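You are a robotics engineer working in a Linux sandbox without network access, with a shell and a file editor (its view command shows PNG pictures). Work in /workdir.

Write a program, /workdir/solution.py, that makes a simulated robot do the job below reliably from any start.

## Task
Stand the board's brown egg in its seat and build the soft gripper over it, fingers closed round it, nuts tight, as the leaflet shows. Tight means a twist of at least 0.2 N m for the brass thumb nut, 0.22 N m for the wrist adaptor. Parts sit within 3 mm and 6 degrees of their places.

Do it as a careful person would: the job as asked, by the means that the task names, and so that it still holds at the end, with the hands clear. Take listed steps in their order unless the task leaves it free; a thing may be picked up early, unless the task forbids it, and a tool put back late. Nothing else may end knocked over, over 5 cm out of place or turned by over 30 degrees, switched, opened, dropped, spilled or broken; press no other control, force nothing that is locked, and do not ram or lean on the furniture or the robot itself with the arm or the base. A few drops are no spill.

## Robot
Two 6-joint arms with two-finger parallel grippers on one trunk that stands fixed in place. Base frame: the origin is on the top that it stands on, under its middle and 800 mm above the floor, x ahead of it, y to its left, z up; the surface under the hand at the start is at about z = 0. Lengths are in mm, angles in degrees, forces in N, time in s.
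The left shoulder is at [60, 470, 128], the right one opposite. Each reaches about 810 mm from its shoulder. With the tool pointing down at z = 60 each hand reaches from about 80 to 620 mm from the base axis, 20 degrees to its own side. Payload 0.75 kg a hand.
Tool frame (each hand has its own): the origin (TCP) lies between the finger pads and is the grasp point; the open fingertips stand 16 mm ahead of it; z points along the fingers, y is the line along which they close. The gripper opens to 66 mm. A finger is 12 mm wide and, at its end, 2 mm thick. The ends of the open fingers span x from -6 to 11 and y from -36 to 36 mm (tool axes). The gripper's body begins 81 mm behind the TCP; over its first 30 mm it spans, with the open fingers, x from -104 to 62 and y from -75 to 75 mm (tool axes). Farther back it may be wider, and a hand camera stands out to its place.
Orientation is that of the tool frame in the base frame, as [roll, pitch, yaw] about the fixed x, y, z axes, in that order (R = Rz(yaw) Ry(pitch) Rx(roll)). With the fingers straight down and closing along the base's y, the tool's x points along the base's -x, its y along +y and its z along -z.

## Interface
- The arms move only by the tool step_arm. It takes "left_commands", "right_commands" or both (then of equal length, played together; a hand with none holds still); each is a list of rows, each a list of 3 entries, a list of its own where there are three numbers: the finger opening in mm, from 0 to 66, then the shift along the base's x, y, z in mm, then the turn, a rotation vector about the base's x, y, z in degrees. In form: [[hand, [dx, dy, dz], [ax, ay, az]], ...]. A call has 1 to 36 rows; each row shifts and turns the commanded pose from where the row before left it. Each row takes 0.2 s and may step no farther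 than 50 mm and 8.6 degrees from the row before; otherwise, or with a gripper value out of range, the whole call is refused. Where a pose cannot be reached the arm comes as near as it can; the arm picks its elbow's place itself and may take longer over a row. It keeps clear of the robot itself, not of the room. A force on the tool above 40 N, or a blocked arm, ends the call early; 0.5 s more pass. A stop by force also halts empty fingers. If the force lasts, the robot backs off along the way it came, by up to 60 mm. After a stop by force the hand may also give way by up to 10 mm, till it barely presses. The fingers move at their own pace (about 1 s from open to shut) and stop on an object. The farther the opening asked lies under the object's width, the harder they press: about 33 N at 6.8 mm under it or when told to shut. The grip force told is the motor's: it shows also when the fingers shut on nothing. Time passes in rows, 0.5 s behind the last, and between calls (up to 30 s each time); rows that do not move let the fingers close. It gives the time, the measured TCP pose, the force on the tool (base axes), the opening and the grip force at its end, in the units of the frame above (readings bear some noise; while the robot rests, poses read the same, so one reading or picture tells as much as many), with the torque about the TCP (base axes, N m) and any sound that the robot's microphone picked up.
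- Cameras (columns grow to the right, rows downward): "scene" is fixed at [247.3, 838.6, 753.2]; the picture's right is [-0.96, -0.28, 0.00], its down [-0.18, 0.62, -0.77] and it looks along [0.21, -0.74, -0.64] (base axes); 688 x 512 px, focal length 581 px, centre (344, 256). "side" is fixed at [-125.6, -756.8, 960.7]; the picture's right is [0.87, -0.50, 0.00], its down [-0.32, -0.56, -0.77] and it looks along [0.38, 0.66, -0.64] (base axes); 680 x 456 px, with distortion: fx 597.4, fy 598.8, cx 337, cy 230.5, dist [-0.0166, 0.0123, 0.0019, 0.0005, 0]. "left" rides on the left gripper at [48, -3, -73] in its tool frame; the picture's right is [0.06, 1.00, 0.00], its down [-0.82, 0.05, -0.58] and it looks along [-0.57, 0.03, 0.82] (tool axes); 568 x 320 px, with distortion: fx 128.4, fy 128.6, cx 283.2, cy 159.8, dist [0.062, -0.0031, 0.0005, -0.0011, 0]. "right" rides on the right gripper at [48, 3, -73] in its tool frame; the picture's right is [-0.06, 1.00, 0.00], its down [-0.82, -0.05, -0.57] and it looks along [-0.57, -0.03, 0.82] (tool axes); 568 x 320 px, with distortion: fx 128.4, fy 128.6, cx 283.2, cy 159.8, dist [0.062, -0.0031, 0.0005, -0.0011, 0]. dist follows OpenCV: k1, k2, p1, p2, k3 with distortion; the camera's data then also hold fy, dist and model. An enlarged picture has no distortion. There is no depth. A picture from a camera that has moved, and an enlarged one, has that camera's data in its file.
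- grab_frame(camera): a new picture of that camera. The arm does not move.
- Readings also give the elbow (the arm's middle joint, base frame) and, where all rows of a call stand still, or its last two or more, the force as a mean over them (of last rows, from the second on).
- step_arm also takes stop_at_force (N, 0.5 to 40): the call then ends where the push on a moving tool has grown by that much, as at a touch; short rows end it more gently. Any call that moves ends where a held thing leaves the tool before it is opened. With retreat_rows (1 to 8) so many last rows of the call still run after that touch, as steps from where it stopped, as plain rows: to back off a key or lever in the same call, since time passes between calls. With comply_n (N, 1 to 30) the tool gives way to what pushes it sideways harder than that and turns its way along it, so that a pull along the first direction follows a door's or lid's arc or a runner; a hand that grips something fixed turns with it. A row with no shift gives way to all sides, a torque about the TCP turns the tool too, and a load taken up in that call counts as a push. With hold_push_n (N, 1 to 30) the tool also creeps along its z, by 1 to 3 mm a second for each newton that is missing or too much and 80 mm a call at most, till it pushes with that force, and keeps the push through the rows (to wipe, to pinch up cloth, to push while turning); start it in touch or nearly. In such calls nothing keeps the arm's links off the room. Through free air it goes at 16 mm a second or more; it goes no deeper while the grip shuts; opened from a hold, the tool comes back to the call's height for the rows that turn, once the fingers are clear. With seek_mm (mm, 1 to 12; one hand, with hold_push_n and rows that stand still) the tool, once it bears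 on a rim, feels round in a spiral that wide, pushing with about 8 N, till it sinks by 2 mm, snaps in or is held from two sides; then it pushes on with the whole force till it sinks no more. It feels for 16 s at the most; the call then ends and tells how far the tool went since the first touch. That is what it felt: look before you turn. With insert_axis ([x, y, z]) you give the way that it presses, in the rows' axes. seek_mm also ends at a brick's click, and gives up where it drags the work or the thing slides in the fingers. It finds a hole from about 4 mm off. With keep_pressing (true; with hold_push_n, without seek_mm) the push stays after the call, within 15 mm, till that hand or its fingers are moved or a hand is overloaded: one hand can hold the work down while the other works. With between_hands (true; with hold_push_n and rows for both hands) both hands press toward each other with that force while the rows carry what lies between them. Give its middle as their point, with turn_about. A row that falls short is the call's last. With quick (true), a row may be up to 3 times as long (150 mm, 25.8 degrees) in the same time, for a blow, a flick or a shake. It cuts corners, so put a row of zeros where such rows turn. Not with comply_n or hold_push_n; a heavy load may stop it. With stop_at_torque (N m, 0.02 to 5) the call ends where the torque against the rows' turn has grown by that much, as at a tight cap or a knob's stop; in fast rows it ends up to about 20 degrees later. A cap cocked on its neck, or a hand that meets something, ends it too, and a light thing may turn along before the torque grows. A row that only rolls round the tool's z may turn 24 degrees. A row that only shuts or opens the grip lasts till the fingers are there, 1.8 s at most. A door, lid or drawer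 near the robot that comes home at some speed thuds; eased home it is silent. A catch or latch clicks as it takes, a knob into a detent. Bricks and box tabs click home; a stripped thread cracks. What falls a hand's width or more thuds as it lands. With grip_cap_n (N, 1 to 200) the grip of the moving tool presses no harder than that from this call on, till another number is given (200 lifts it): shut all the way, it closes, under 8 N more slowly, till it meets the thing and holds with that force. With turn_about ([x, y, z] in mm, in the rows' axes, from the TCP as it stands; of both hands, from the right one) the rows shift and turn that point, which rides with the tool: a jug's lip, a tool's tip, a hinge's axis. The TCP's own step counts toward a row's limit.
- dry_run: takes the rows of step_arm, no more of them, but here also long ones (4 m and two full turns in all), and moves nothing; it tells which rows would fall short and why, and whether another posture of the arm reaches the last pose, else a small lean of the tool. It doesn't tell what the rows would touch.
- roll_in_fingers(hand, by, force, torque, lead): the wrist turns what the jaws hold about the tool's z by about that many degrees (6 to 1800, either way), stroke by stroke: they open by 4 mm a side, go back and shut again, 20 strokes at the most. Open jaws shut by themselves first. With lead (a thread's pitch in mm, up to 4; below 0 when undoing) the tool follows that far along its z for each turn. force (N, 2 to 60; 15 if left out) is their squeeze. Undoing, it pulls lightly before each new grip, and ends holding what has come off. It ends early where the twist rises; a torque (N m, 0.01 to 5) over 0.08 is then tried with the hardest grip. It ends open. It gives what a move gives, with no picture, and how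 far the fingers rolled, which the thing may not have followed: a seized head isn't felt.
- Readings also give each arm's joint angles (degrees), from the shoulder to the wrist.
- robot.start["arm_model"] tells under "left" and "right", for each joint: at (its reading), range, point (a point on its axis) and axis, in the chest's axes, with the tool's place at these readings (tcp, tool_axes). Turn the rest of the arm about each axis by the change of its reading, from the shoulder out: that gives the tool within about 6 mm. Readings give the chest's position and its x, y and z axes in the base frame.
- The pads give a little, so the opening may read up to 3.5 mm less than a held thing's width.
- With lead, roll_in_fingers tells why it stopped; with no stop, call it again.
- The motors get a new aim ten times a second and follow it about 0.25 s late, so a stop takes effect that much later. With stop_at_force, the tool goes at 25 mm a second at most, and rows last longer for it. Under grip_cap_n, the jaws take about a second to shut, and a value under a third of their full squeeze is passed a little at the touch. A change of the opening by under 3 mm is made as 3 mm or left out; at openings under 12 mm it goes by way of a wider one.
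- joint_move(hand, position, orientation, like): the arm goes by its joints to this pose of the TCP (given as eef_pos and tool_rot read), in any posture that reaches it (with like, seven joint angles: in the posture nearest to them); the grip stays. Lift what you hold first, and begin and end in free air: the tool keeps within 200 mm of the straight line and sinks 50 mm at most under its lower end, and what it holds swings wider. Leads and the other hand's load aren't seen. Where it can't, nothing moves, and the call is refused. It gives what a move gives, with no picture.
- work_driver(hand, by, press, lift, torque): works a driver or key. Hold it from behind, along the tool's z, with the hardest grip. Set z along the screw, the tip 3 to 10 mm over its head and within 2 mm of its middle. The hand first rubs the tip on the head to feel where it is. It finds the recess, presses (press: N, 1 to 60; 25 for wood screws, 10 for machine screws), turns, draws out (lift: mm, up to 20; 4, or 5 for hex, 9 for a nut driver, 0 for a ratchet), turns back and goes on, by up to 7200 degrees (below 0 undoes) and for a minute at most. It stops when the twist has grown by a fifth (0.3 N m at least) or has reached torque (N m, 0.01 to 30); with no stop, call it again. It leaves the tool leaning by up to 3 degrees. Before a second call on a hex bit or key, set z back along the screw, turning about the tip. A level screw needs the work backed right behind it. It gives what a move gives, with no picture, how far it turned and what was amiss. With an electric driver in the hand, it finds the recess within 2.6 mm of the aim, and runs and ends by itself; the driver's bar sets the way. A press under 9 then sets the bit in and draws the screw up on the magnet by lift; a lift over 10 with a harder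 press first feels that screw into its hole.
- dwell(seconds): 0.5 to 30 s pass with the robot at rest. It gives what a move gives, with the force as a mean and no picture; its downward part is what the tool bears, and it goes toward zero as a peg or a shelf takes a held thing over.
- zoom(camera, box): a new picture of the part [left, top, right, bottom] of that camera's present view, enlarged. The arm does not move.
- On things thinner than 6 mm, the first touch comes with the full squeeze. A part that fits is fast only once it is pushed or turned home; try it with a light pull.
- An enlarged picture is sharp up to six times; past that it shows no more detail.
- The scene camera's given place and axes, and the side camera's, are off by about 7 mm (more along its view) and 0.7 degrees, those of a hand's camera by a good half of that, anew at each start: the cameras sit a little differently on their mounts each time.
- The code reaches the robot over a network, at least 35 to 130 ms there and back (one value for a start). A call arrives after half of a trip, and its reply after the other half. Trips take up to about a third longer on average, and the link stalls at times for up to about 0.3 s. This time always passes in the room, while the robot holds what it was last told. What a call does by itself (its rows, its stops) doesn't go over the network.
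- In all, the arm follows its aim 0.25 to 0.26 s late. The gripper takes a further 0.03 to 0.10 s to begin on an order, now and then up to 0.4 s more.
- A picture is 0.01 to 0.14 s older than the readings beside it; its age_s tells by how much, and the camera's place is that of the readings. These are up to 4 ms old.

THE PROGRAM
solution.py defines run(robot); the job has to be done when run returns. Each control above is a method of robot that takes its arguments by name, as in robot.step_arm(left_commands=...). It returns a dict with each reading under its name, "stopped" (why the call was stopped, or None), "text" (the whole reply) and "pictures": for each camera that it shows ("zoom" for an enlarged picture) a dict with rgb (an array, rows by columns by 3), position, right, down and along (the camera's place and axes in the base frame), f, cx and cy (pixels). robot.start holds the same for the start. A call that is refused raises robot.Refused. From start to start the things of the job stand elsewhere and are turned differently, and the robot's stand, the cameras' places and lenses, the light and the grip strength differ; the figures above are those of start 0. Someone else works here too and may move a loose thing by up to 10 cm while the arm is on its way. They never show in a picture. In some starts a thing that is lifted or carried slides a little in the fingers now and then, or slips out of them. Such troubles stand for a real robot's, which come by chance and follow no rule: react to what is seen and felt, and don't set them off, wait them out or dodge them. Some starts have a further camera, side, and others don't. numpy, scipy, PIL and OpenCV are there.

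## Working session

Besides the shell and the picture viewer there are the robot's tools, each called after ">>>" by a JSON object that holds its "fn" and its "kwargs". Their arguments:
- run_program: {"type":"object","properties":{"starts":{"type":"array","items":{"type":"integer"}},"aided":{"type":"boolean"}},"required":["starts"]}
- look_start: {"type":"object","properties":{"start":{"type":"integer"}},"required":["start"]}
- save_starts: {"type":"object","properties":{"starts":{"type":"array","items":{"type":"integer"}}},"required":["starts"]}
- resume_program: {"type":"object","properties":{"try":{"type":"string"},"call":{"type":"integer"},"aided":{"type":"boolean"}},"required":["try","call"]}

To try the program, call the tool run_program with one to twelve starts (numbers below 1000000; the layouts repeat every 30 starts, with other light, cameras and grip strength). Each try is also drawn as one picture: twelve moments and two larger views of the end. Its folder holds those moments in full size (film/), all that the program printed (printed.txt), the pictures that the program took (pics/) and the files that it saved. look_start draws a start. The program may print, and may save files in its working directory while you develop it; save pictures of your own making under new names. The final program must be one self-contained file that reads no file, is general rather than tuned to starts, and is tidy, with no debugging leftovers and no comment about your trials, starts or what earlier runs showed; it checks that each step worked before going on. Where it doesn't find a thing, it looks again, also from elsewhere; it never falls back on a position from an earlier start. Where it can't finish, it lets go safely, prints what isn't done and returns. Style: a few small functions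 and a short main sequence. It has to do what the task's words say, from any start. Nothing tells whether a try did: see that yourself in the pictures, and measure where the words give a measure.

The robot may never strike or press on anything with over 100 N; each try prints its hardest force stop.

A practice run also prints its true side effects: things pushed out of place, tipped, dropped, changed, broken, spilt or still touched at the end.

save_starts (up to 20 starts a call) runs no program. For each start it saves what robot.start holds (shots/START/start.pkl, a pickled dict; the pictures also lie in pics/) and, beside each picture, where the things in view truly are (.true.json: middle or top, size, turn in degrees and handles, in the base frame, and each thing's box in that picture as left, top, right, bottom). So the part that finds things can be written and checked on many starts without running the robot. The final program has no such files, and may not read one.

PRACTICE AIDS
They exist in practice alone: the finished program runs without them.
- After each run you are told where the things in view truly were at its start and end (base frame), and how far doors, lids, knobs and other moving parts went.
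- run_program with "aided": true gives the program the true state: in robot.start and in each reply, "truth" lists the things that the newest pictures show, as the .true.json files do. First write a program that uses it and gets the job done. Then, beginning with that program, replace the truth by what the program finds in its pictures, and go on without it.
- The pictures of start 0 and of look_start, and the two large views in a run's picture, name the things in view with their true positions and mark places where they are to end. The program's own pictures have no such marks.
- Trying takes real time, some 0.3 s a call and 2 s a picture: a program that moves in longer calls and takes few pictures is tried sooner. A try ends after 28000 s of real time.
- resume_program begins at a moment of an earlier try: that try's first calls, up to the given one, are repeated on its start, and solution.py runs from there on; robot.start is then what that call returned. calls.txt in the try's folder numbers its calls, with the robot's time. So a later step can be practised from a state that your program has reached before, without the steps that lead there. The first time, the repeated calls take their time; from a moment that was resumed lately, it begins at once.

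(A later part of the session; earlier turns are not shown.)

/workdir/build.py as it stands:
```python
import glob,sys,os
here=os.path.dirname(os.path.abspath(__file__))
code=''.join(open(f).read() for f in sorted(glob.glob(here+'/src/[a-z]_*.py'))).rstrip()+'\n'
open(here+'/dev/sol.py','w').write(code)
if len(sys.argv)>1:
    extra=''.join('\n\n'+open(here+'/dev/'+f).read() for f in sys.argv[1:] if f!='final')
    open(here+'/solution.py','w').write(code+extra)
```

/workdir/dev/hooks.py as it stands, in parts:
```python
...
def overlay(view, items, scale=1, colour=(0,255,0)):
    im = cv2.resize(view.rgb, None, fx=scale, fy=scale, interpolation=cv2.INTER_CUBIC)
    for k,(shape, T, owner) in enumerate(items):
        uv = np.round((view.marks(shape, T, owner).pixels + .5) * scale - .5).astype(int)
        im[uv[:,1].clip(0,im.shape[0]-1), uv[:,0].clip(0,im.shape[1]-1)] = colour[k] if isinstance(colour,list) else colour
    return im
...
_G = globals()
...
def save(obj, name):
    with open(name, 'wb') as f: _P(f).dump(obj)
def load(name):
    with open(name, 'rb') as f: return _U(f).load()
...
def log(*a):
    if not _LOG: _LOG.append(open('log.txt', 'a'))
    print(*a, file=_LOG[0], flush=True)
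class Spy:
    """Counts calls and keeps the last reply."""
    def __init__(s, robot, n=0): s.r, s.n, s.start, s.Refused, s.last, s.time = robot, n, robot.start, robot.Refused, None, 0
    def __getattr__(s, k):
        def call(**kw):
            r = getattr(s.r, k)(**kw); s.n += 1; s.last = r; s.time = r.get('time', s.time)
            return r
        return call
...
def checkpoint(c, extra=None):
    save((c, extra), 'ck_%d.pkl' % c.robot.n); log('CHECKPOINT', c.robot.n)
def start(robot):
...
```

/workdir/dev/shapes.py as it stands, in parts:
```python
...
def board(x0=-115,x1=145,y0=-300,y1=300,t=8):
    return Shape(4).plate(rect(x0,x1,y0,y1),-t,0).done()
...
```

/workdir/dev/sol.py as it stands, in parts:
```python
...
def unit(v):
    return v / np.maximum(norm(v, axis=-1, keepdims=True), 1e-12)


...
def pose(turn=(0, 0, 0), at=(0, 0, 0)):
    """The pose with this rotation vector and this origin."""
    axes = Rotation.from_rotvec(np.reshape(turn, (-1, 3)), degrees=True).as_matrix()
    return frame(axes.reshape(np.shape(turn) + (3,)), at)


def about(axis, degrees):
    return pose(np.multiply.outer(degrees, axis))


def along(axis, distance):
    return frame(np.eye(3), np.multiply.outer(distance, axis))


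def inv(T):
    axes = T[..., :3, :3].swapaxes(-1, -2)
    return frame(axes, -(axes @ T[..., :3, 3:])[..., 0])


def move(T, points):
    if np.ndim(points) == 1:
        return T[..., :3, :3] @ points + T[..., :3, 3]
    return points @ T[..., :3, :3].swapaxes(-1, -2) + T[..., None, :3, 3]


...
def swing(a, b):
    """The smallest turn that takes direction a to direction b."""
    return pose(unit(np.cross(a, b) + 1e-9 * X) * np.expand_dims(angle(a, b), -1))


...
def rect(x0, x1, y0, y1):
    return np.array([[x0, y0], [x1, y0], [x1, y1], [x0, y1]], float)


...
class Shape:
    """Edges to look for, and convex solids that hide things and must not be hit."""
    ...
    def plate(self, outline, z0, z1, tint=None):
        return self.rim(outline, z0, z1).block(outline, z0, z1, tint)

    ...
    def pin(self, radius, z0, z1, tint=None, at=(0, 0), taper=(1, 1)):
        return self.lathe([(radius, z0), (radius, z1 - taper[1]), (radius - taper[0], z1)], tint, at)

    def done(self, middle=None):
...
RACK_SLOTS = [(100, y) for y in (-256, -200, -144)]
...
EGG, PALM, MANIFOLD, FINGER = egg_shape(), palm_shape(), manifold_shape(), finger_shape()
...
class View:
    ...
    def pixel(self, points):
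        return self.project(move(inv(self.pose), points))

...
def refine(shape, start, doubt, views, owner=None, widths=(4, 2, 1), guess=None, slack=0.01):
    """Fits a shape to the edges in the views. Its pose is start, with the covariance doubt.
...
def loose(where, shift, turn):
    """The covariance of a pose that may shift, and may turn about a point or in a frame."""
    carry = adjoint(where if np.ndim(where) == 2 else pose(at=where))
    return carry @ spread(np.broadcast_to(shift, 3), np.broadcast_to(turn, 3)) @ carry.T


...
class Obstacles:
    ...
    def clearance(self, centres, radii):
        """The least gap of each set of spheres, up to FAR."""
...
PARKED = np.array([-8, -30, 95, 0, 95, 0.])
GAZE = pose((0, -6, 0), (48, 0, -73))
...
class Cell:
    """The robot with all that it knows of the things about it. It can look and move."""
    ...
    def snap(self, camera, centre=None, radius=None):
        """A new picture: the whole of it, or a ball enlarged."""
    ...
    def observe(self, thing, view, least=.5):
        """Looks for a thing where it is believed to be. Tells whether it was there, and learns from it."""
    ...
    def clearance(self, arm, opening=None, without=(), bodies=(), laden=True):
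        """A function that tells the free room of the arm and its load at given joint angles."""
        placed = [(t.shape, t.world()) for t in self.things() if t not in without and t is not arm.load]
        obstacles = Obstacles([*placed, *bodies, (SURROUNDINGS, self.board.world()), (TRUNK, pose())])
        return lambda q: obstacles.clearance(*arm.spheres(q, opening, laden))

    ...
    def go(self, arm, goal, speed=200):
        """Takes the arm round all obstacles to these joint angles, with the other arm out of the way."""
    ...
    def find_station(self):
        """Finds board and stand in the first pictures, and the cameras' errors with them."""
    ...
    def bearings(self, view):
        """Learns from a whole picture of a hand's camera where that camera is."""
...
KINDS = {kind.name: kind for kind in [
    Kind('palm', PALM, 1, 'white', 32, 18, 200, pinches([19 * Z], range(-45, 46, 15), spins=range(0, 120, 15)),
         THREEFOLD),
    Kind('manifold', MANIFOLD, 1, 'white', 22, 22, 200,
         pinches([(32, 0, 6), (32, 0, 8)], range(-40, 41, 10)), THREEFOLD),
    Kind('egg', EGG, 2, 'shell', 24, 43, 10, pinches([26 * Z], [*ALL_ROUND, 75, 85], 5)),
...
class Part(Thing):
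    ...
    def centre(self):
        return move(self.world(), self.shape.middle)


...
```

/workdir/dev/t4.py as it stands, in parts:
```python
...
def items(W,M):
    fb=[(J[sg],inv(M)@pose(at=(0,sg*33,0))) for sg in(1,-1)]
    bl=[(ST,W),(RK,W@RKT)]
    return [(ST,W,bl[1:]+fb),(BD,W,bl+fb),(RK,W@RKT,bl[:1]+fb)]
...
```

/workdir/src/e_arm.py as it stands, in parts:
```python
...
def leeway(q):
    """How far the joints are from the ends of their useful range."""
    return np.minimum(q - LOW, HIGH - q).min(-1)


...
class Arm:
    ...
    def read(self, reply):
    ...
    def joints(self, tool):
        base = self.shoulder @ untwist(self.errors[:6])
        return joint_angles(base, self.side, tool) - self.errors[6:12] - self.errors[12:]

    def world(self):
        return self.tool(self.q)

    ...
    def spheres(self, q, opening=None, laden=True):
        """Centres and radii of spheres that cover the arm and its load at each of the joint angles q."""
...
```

>>> {"fn": "resume_program", "kwargs": {"try": "035_start16", "call": 259}}

```text
start 16: the program ran to its end; ended at 535 s after 168 calls; force stops 0; side effects: none; picture: runs/038_start16/film.png
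truly, at the start (base frame, mm): egg seat middle [258.0, 254.0, 37.0], turned 134.0 degrees; test egg middle [217.0, 111.0, 51.0], turned -9.0 degrees; gripper palm middle [398.0, 250.0, 52.0], turned -90.0 degrees; bellows finger middle [407.0, -94.0, 109.0], turned 0.0 degrees; seal ring middle [463.0, -95.0, 23.0], turned -53.0 degrees; bellows finger middle [407.0, -150.0, 109.0], turned 0.0 degrees; seal ring middle [154.0, -240.0, 7.0], turned 41.0 degrees; bellows finger middle [407.0, -206.0, 109.0], turned 0.0 degrees; seal ring middle [357.0, -219.0, 28.0], turned -179.0 degrees; air manifold middle [212.0, -110.0, 29.0], turned -5.0 degrees; brass thumb nut middle [196.0, 343.0, 30.0], turned -177.0 degrees; brass thumb nut middle [445.0, 94.0, 30.0], turned -130.0 degrees; brass thumb nut middle [430.0, -24.0, 30.0], turned -4.0 degrees; wrist adaptor middle [254.0, -203.0, 45.0], turned -31.0 degrees; inlet coupling middle [379.0, 348.0, 31.0], turned -110.0 degrees; trial stand middle [326.0, 50.0, 110.0], turned -90.0 degrees
truly, at the end (base frame, mm): egg seat middle [313.0, 52.0, 49.0], turned -19.0 degrees; test egg middle [313.0, 52.0, 83.0], turned -84.0 degrees; gripper palm middle [307.0, 40.0, 203.0], turned 148.0 degrees; bellows finger middle [405.0, -92.0, 109.0], turned 0.0 degrees; seal ring middle [467.0, -98.0, 21.0], turned -103.0 degrees; bellows finger middle [405.0, -148.0, 109.0], turned 0.0 degrees; seal ring middle [154.0, -240.0, 7.0], turned 41.0 degrees; bellows finger middle [405.0, -204.0, 109.0], turned 0.0 degrees; seal ring middle [356.0, -217.0, 28.0], turned -179.0 degrees; air manifold middle [211.0, -108.0, 29.0], turned -5.0 degrees; brass thumb nut middle [383.0, 50.0, 190.0], turned 15.0 degrees; brass thumb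 nut middle [444.0, 96.0, 30.0], turned -130.0 degrees; brass thumb nut middle [429.0, -22.0, 30.0], turned -4.0 degrees; wrist adaptor middle [253.0, -201.0, 45.0], turned -31.0 degrees; inlet coupling middle [350.0, 368.0, 21.0], turned -61.0 degrees; trial stand middle [329.0, 52.0, 110.0], turned -92.0 degrees
```

```bash
cd /workdir; grep -v " see " runs/038*/log.txt | cut -c1-230 | head -70
```

```text
    stroke left worth 13.4 lean 10 angle 135
    stroke right worth 1.3 lean 32 angle 45
    wind 278 t 319 [-1.4,0.1,6.0 F7,-11,4 T0.01/0.02 w24.2] -> [-0.6,1.8,5.7 F6,-7,7 T0.16/0.13 w24.4] tilt 0.2 stand [-0.7  0.4  0.2] h 167.1 
    wind 279 t 322 [-0.6,1.8,5.7 F6,-7,7 T0.16/0.13 w24.4] -> [1.3,1.8,6.2 F-12,11,-7 T0.11/0.15 w24.2] tilt 2.1 stand [-0.7  0.4  0.2] h 167.1 
   send 280 left 10 rows from [ 49.3  39.4  33.8   8.2 105.4 -70.6] to [ 56.9  37.3  37.7 -12.8 102.3  65.3] miss [-0.   4.  -8.8 -1.5  6.  -2. ] F [-6.9 12.4 -5.6] None time: 324.9 | left_eef_pos: [387.7, 52.9, 220.6] | left_tool
    wind 285 t 331 [-0.6,0.1,7.1 F4,-6,-1 T-0.04/-0.04 w25.0] -> [-0.0,1.3,6.3 F1,-3,6 T0.10/0.10 w25.0] tilt 0.9 stand [-0.6  0.2  0.2] h 166.7 
    wind 286 t 334 [-0.0,1.3,6.3 F1,-3,6 T0.10/0.10 w25.0] -> [1.3,1.4,6.8 F-11,13,-6 T0.09/0.14 w25.0] tilt 2.4 stand [-0.6  0.2  0.2] h 166.7 
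   send 287 left 10 rows from [ 48.9  38.6  35.4   9.2 104.1 -71.6] to [ 56.7  37.7  37.1 -12.2 102.7  65.2] miss [  0.3   5.1 -11.3  -2.3   7.6  -2. ] F [-4.3  8.  -3.5] None time: 336.7 | left_eef_pos: [386.9, 51.7, 222.6] | lef
    wind 292 t 344 [-0.3,0.4,5.5 F9,-13,3 T-0.03/0.00 w24.4] -> [-0.0,1.0,5.1 F4,-6,10 T0.07/0.07 w24.4] tilt 1.1 stand [-0.5 -0.1  0.3] h 166.3 
    wind 293 t 346 [-0.0,1.0,5.1 F4,-6,10 T0.07/0.07 w24.4] -> [1.6,0.2,5.5 F-11,11,-14 T0.08/0.12 w24.4] tilt 3.0 stand [-0.5 -0.1  0.3] h 166.3 
   send 294 left 10 rows from [ 48.4  39.6  34.   10.8 104.8 -71.3] to [ 56.5  37.8  36.9 -11.7 102.8  65.1] miss [-0.1  3.  -5.9 -1.3  3.7 -1.2] F [-7.6 12.6 -4.6] None time: 349.2 | left_eef_pos: [389.5, 51.8, 214.4] | left_tool
    wind 299 t 355 [-1.1,-0.3,6.6 F3,-5,0 T0.04/0.01 w25.0] -> [-0.1,1.3,6.3 F6,-8,5 T0.10/0.14 w25.0] tilt 0.3 stand [-0.1 -0.3 -0.2] h 165.8 
    wind 300 t 357 [-0.1,1.3,6.3 F6,-8,5 T0.10/0.14 w25.0] -> [1.7,1.6,6.2 F-9,11,-3 T0.13/0.15 w25.0] tilt 0.8 stand [-0.1 -0.3 -0.2] h 165.8 
   send 301 left 10 rows from [ 49.5  39.   34.9   7.7 104.1 -71.8] to [ 56.3  38.3  36.1 -11.3 103.   64.4] miss [-0.2  3.1 -6.7 -1.4  4.7 -1.3] F [-7.  10.4 -5. ] None time: 360.5 | left_eef_pos: [390.1, 52.8, 217.1] | left_tool
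    wind 309 t 368 [-0.6,-0.3,5.8 F8,-13,4 T0.08/0.10 w24.5] -> [-0.1,0.8,5.8 F6,-10,8 T0.08/0.10 w24.4] tilt 0.8 stand [ 0.1 -0.3 -0.4] h 165.3 
    wind 310 t 370 [-0.1,0.8,5.8 F6,-10,8 T0.08/0.10 w24.4] -> [1.0,1.0,5.8 F-9,10,-4 T0.12/0.14 w24.4] tilt 1.3 stand [ 0.1 -0.3 -0.4] h 165.3 
   send 311 left 10 rows from [ 48.8  39.4  34.4   9.5 104.5 -72.4] to [ 56.2  38.4  36.  -10.9 103.1  64.2] miss [ 0.7  3.7 -8.3 -1.7  5.6 -1.5] F [-7.2 11.3 -5.9] None time: 373.5 | left_eef_pos: [384.5, 47.9, 218.8] | left_tool
    wind 317 t 381 [-0.4,-0.3,5.9 F6,-9,1 T-0.03/0.00 w25.0] -> [-0.3,1.0,6.0 F-0,0,4 T0.11/0.09 w24.8] tilt 1.2 stand [ 0.2 -0.4 -0.4] h 164.8 
    wind 318 t 383 [-0.3,1.0,6.0 F-0,0,4 T0.11/0.09 w24.8] -> [0.7,1.2,6.2 F-13,12,-5 T0.12/0.19 w25.0] tilt 2.4 stand [ 0.2 -0.4 -0.4] h 164.8 
   send 319 left 10 rows from [ 48.1  39.4  34.7  11.5 104.5 -72.4] to [ 56.   38.4  36.  -10.6 103.1  64.2] miss [  0.3   6.1 -13.2  -2.2   8.6  -2.2] F [-5.7 10.  -3.7] None time: 386.5 | left_eef_pos: [388.8, 50.4, 219.8] | lef
    wind 325 t 394 [0.4,0.0,7.8 F5,-7,2 T-0.04/-0.02 w24.4] -> [0.4,-0.1,7.3 F5,-6,3 T0.12/0.12 w24.4] tilt 0.4 stand [ 0.2 -0.2 -0.3] h 164.3 
    wind 326 t 396 [0.4,-0.1,7.3 F5,-6,3 T0.12/0.12 w24.4] -> [0.6,0.1,7.2 F-8,8,-1 T0.11/0.14 w24.4] tilt 0.5 stand [ 0.2 -0.2 -0.3] h 164.3 
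    wind 332 t 406 [0.6,-1.1,6.9 F3,-3,6 T-0.08/-0.09 w24.8] -> [1.7,-1.9,7.2 F8,-10,-3 T0.05/0.10 w24.8] tilt 2.3 stand [ 0.1  0.  -0.4] h 163.9 
    wind 333 t 409 [1.7,-1.9,7.2 F8,-10,-3 T0.05/0.10 w24.8] -> [3.0,-0.9,6.0 F-4,5,6 T0.13/0.13 w24.8] tilt 3.8 stand [ 0.1  0.  -0.4] h 163.9 
   send 334 left 10 rows from [ 50.7  36.3  39.9   4.6  99.5 -72.1] to [ 55.9  38.1  36.8 -10.2 102.7  64.1] miss [-0.6 -2.1  5.6  0.9 -4.  -0. ] F [-6.4 11.2 -4.9] None time: 411.8 | left_eef_pos: [386.6, 53.7, 198.6] | left_tool
    wind 338 t 416 [0.9,-0.2,7.0 F-6,12,1 T0.05/0.03 w24.7] -> [1.5,-1.4,7.0 F-5,8,-1 T-0.13/-0.12 w24.8] tilt 1.3 stand [ 0.8 -0.5 -1.3] h 163.5 (left hand): the torque grew by the amount asked; the
    tighten 348 False [1.4,-1.4,6.9 F6,-6,1 T0.13/0.14 w24.7] [1.4,-1.3,6.9 F9,-14,6 T0.05/0.09 w24.7] [1.3,-1.3,6.9 F4,-6,2 T0.12/0.12 w24.7] [1.3,-1.2,6.8 F8,-12,8 T0.08/0.08 w24.7] [1.2,-1.2,6.8 F9,-15,4 T0.07/0.12 w24.7] [1.2,
    wind 349 t 426 [0.9,-0.7,6.9 F6,-10,4 T0.12/0.13 w24.7] -> [0.9,-0.7,6.3 F-6,7,0 T0.10/0.12 w24.6] tilt 1.7 stand [ 0.8 -0.5 -1.3] h 163.5 
    wind 358 t 438 [1.2,-0.0,6.1 F1,-2,-0 T0.04/0.02 w24.7] -> [1.6,-0.2,6.2 F-6,5,-2 T0.04/0.10 w24.8] tilt 0.6 stand [ 1.2 -0.5 -1.9] h 163.2 
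    wind 359 t 440 [1.6,-0.2,6.2 F-6,5,-2 T0.04/0.10 w24.8] -> [0.6,0.0,6.2 F-11,11,-6 T0.12/0.14 w24.8] tilt 0.9 stand [ 1.2 -0.5 -1.9] h 163.2 
   send 360 left 10 rows from [ 48.7  42.   30.   10.3 107.2 -73.7] to [ 55.7  38.8  35.5  -9.9 102.8  62.4] miss [ 0.8  3.9 -8.9 -1.8  6.3 -1.4] F [-7.4 11.  -5.6] None time: 443.1 | left_eef_pos: [385.8, 47.2, 216.8] | left_tool
    wind 365 t 450 [-0.6,-0.7,6.6 F9,-14,5 T0.05/0.08 w24.7] -> [-0.1,1.0,6.5 F-1,2,-0 T0.11/0.10 w24.6] tilt 1.0 stand [ 1.4 -0.2 -1.8] h 162.8 
    wind 366 t 452 [-0.1,1.0,6.5 F-1,2,-0 T0.11/0.10 w24.6] -> [1.1,1.0,6.3 F-6,5,0 T0.11/0.10 w24.6] tilt 1.7 stand [ 1.4 -0.2 -1.8] h 162.8 
   send 367 left 10 rows from [ 48.5  38.4  37.   10.  102.4 -73.9] to [ 55.7  38.6  36.2  -9.9 102.6  62.7] miss [-0.   2.  -4.8 -0.7  3.6 -1.1] F [-7.9 12.2 -6.2] None 
    wind 372 t 462 [1.0,-0.1,6.6 F4,-7,0 T0.05/0.06 w24.8] -> [1.1,-0.0,6.4 F4,-4,3 T0.10/0.11 w24.7] tilt 1.1 stand [ 1.3  0.  -1.7] h 162.3 
    wind 373 t 464 [1.1,-0.0,6.4 F4,-4,3 T0.10/0.11 w24.7] -> [0.9,-0.0,6.2 F-11,10,-0 T0.05/0.11 w24.7] tilt 1.7 stand [ 1.3  0.  -1.7] h 162.3 
   send 374 left 10 rows from [ 48.1  38.1  37.7  11.3 101.9 -73.6] to [ 55.6  38.3  36.8  -9.7 102.3  62.8] miss [-0.7  3.7 -7.7 -0.9  5.3 -1.2] F [-7.7 11.3 -5.6] None time: 467.0 | left_eef_pos: [394.6, 53.8, 211.3] | left_tool
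    wind 381 t 474 [-0.5,-0.3,6.2 F4,-5,0 T0.12/0.13 w25.0] -> [0.2,0.8,5.9 F7,-10,7 T0.13/0.15 w25.0] tilt 0.2 stand [ 1.3  0.3 -1.8] h 161.9 
    wind 382 t 476 [0.2,0.8,5.9 F7,-10,7 T0.13/0.15 w25.0] -> [1.0,0.9,5.8 F-8,9,-1 T0.11/0.12 w25.0] tilt 0.9 stand [ 1.3  0.3 -1.8] h 161.9 
   send 383 left 10 rows from [ 48.4  37.8  38.3  10.3 101.5 -74.2] to [ 55.5  38.1  37.2  -9.6 102.   62.7] miss [-0.2  2.3 -5.7 -0.9  4.1 -1.5] F [-7.9 12.6 -6.6] None time: 479.5 | left_eef_pos: [391.1, 52.6, 213.8] | left_tool
    wind 389 t 487 [-0.7,-0.3,7.0 F10,-12,4 T-0.07/-0.05 w24.2] -> [-0.0,1.0,6.6 F5,-10,8 T0.08/0.11 w24.2] tilt 0.6 stand [ 1.3  0.6 -1.8] h 161.5 
    wind 390 t 489 [-0.0,1.0,6.6 F5,-10,8 T0.08/0.11 w24.2] -> [1.0,1.4,6.5 F-9,11,-4 T0.13/0.16 w24.2] tilt 0.9 stand [ 1.3  0.6 -1.8] h 161.5 
   send 391 left 10 rows from [ 48.3  38.6  36.8  10.6 102.9 -74.3] to [ 55.5  38.   37.5  -9.5 101.8  62.6] miss [ 0.3  2.2 -5.5 -1.1  4.1 -1. ] F [-6.2 10.7 -4.1] None time: 492.1 | left_eef_pos: [387.9, 51.3, 213.6] | left_tool
    wind 399 t 500 [0.2,-0.1,6.7 F6,-9,1 T0.13/0.15 w25.0] -> [0.6,0.3,6.4 F-2,-1,5 T0.07/0.12 w25.0] tilt 1.2 stand [ 1.2  0.9 -1.7] h 161.0 
    wind 400 t 502 [0.6,0.3,6.4 F-2,-1,5 T0.07/0.12 w25.0] -> [1.0,0.6,6.2 F-10,10,-5 T0.11/0.16 w25.0] tilt 1.6 stand [ 1.2  0.9 -1.7] h 161.0 
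   send 401 left 10 rows from [ 47.7  38.3  37.7  12.1 102.2 -74.6] to [ 55.4  37.8  37.9  -9.4 101.7  62.7] miss [ 0.7  2.2 -5.4 -1.4  4.2 -1.1] F [-7.6 11.3 -5.3] None time: 505.1 | left_eef_pos: [384.8, 50.1, 213.1] | left_tool
    wind 406 t 510 [0.9,0.1,6.7 F5,-7,-1 T0.12/0.10 w24.2] -> [0.9,0.3,6.6 F2,-6,6 T0.09/0.14 w24.2] tilt 0.8 stand [ 1.1  1.1 -1.6] h 160.5 
    wind 407 t 513 [0.9,0.3,6.6 F2,-6,6 T0.09/0.14 w24.2] -> [0.9,0.3,6.3 F-9,11,-4 T0.08/0.14 w24.2] tilt 0.9 stand [ 1.1  1.1 -1.6] h 160.5 
   send 408 left 10 rows from [ 48.6  37.9  38.2   9.9 101.8 -74.2] to [ 55.4  37.5  38.5  -9.4 101.4  62.9] miss [ 0.6  2.4 -5.6 -1.7  4.1 -1. ] F [-7.8 12.5 -5.3] None time: 516.0 | left_eef_pos: [386.9, 51.1, 212.1] | left_tool
    wind 416 t 525 [1.2,0.6,6.0 F10,-14,5 T0.01/0.05 w25.0] -> [1.1,0.3,6.2 F-1,1,1 T0.10/0.17 w25.0] tilt 0.9 stand [ 1.   1.2 -1.5] h 160.1 
    wind 417 t 528 [1.1,0.3,6.2 F-1,1,1 T0.10/0.17 w25.0] -> [0.9,0.1,6.1 F7,-8,6 T-0.39/-0.41 w24.4] tilt 0.6 stand [ 1.   1.2 -1.5] h 160.1 (left hand): the torque grew by the amount asked; the
    tighten 418 True [1.0,0.0,6.1 F2,-2,1 T0.37/0.38 w24.4]
  REPORT nut [-0.4  0.6  0. ] tilt 1.5 turn [-0.8  1.2  0. ] doubt [0.2 0.2 0.3 0.4 0.4 0. ]
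CHECKPOINT 427
```

```bash
cd /workdir; python3 - <<'E'
p='dev/hooks.py'; s=open(p).read()
s=s.replace("""            r = getattr(s.r, k)(**kw); s.n += 1;""","""            t = _time.time(); r = getattr(s.r, k)(**kw); w = WALL.setdefault(k, [0, 0, 0]); w[0] += 1; w[1] += _time.time() - t; w[2] += r.get('time', s.time) - (s.time or r.get('time', 0)); s.n += 1;""")
s=s.replace("class Spy:","WALL = {}; _T0 = _time.time()\nclass Spy:")
s=s.replace("log('CHECKPOINT', c.robot.n)","log('CHECKPOINT', c.robot.n, 't %.0f wall %.0f cpu %.0f' % (c.robot.time, _time.time() - _T0, _time.process_time()), {k: [round(x) for x in v] for k, v in WALL.items()})")
open(p,'w').write(s)
E
cat > dev/r_look.py <<'E'
def run(robot):
    robot = _G['_ROBOT'] = Spy(robot)
    c = Cell(robot); c.find_station()
    for slot in RACK_SLOTS: Part(c, KINDS['finger'], c.board.world() @ pose(at=(*slot, 122)))
    for arm in c.arms: c.go(arm, PARKED)
    arm = c.arms[1]; f = c.parts[0]; centre = move(f.world(), np.array([0, 0, -2.]))
    for want, dist in (((-1, -.1, .03), 190), ((-.6, -.8, -.02), 190), ((-.1, -1, .1), 190)):
        best = None
        for roll in range(0, 360, 30):
            T = pose(at=centre) @ swing(Z, -unit(np.array(want))) @ about(Z, roll) @ along(Z, -dist) @ inv(GAZE)
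            q = arm.joints(T); cs, rs = arm.spheres(q)
            if leeway(q) > -8 and (cs[:, 2] - rs).min() > 75 and c.clearance(arm)(q) > 15 and (best is None or leeway(q) > leeway(best)): best = q
        log(want, best)
        if best is None: continue
        c.go(arm, best); c.bearings(c.snap(arm.camera))
        v = c.snap(arm.camera, f.centre() * (1, 1, 0) + centre[2] * Z, 38); c.observe(f, v); cv2.imwrite('n_%d.png' % robot.n, v.rgb[..., ::-1]); save((v, f.world()), 'v_%d.pkl' % robot.n)
    checkpoint(c)
E
python3 build.py hooks.py r_look.py
```

```text
(no output)
```

>>> {"fn": "run_program", "kwargs": {"starts": [1]}}

```text
start 1: the program ran to its end; ended at 39 s after 12 calls; force stops 0; side effects: none; picture: runs/039_start1/film.png
truly, at the start (base frame, mm): egg seat middle [217.0, 31.0, 18.0], turned 91.0 degrees; test egg middle [73.0, 232.0, 20.0], turned -135.0 degrees; gripper palm middle [501.0, 202.0, 52.0], turned 166.0 degrees; bellows finger middle [456.0, -144.0, 109.0], turned 0.0 degrees; seal ring middle [340.0, 204.0, 28.0], turned 77.0 degrees; bellows finger middle [456.0, -200.0, 109.0], turned 0.0 degrees; seal ring middle [397.0, -149.0, 28.0], turned -166.0 degrees; bellows finger middle [456.0, -256.0, 109.0], turned 0.0 degrees; seal ring middle [502.0, -144.0, 28.0], turned 51.0 degrees; air manifold middle [376.0, -286.0, 29.0], turned 49.0 degrees; brass thumb nut middle [347.0, 260.0, 30.0], turned -90.0 degrees; brass thumb nut middle [478.0, 90.0, 30.0], turned -5.0 degrees; brass thumb nut middle [269.0, 113.0, 30.0], turned 53.0 degrees; wrist adaptor middle [253.0, -336.0, 21.0], turned 0.0 degrees; inlet coupling middle [332.0, 101.0, 30.0], turned 3.0 degrees; trial stand middle [376.0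, 0.0, 110.0], turned -90.0 degrees
truly, at the end (base frame, mm): egg seat middle [217.0, 31.0, 18.0], turned 91.0 degrees; test egg middle [73.0, 232.0, 20.0], turned -135.0 degrees; gripper palm middle [501.0, 202.0, 52.0], turned 166.0 degrees; bellows finger middle [456.0, -144.0, 109.0], turned 0.0 degrees; seal ring middle [340.0, 204.0, 28.0], turned 77.0 degrees; bellows finger middle [456.0, -200.0, 109.0], turned 0.0 degrees; seal ring middle [397.0, -149.0, 28.0], turned -166.0 degrees; bellows finger middle [456.0, -256.0, 109.0], turned 0.0 degrees; seal ring middle [502.0, -144.0, 28.0], turned 51.0 degrees; air manifold middle [376.0, -286.0, 29.0], turned 49.0 degrees; brass thumb nut middle [347.0, 260.0, 30.0], turned -90.0 degrees; brass thumb nut middle [478.0, 90.0, 30.0], turned -5.0 degrees; brass thumb nut middle [269.0, 113.0, 30.0], turned 53.0 degrees; wrist adaptor middle [253.0, -336.0, 21.0], turned 0.0 degrees; inlet coupling middle [332.0, 101.0, 30.0], turned 3.0 degrees; brown mushroom middle [432.0, -480.0, 24.0], turned -85.0 degrees
```

```bash
cd /workdir; cat runs/039*/log.txt | cut -c1-230; python3 -c "
import cv2,glob,numpy as np
ims=[cv2.imread(f) for f in sorted(glob.glob('runs/039*/n_*.png'))]
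print([i.shape for i in ims])
cv2.imwrite('pics/m.png',np.vstack([cv2.resize(i,(1000,int(1000*i.shape[0]/i.shape[1])),interpolation=cv2.INTER_CUBIC) for i in ims]))"
```

```text
(-1, -0.1, 0.03) [  69.1    3.8  141.3 -102.7   74.9   80.8]
(-0.6, -0.8, -0.02) [-15.8   9.2 138.3 105.6  80.3 -81.7]
(-0.1, -1, 0.1) [-16.7  13.2 125.9  84.9  88.2 136. ]
CHECKPOINT 12 t 39 wall 36 cpu 11 {'step_arm': [6, 22, 27], 'grab_frame': [3, 2, 0], 'zoom': [3, 2, 0]}
[(319, 568, 3), (319, 568, 3), (319, 568, 3)]
```

View /workdir/pics/m.png

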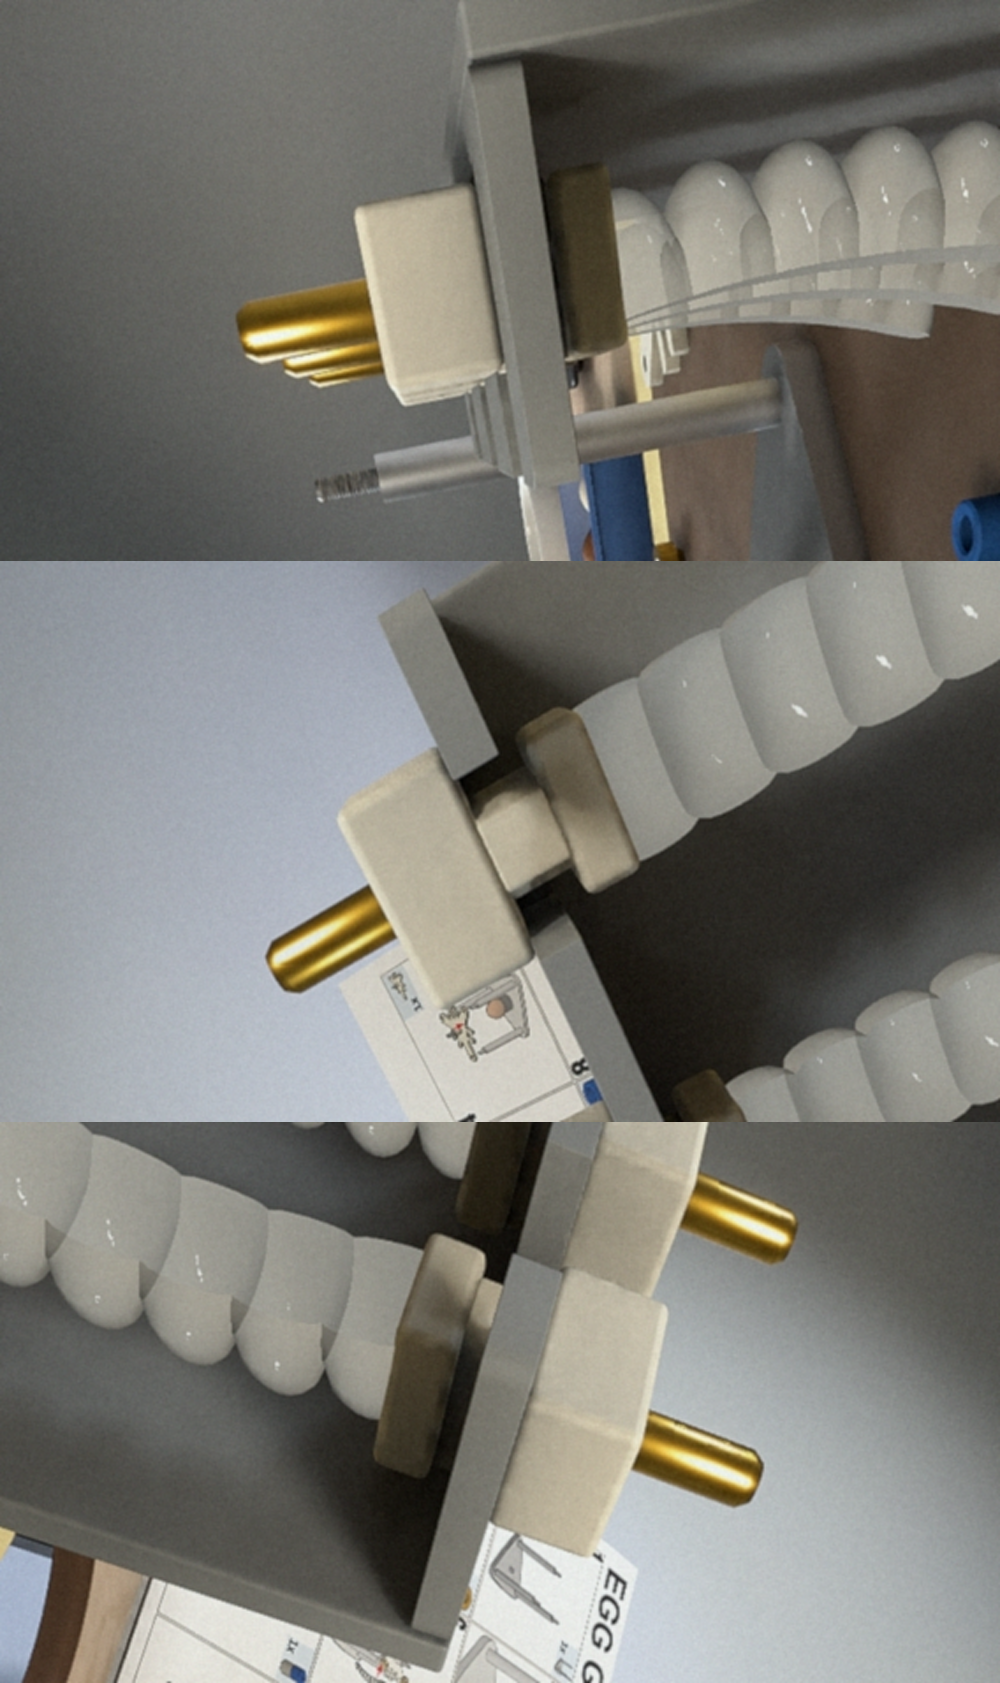

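```bash
cd /workdir/dev; export OMP_NUM_THREADS=1; cat > t28.py <<'E'
from sol import *
exec(open('hooks.py').read())
import glob
from scipy.optimize import minimize
vs=[load(f) for f in sorted(glob.glob('../runs/039*/v_*.pkl'),key=lambda f:int(f.split('_')[-1][:-4]))]
def mk(p):
    top,bot,hx,hy,nw,nx=p
    s=Shape(.7).plate(rect(-10.7,10.7,-13.5,13.5),0,16,'white').pin(4,16,35,'brass',taper=(1.5,3))
    s.plate(rect(-hx,hx,-hy,hy),bot,top).plate(np.array([(-10.5,-nx),(-6,-nw),(10.5,-nw),(10.5,nw),(-6,nw),(-10.5,nx)]),top,0)
    return s.done()
out=[]
S=mk((-9.5,-15.5,10.7,11,6,4))
for v,T in vs:
    v.blockers=[b for b in v.blockers if b[1] is not FINGER]
    f=refine(FINGER,T,loose(Z*8,1,2),[v]); print(f.score,f.step)
    im=overlay(v,[(S,f.pose,None)],3)
    c=(v.pixel(move(f.pose,np.array([0,0,0.])))*3).astype(int)
    im=np.pad(im,((330,330),(330,330),(0,0)))[c[1]:c[1]+660,c[0]:c[0]+660]; out.append(im[...,::-1])
cv2.imwrite('../pics/m.png',np.hstack(out))
E
python3 t28.py
```

```text
0.7357783967001048 [ 0.2 -0.   0.  -0.  -0.  -0.1]
0.7745488520391898 [-0.6 -0.9 -0.  -0.6  1.8  4.3]
0.8042820755809262 [-0.1  0.6  0.   0.2  0.6  1.2]
```

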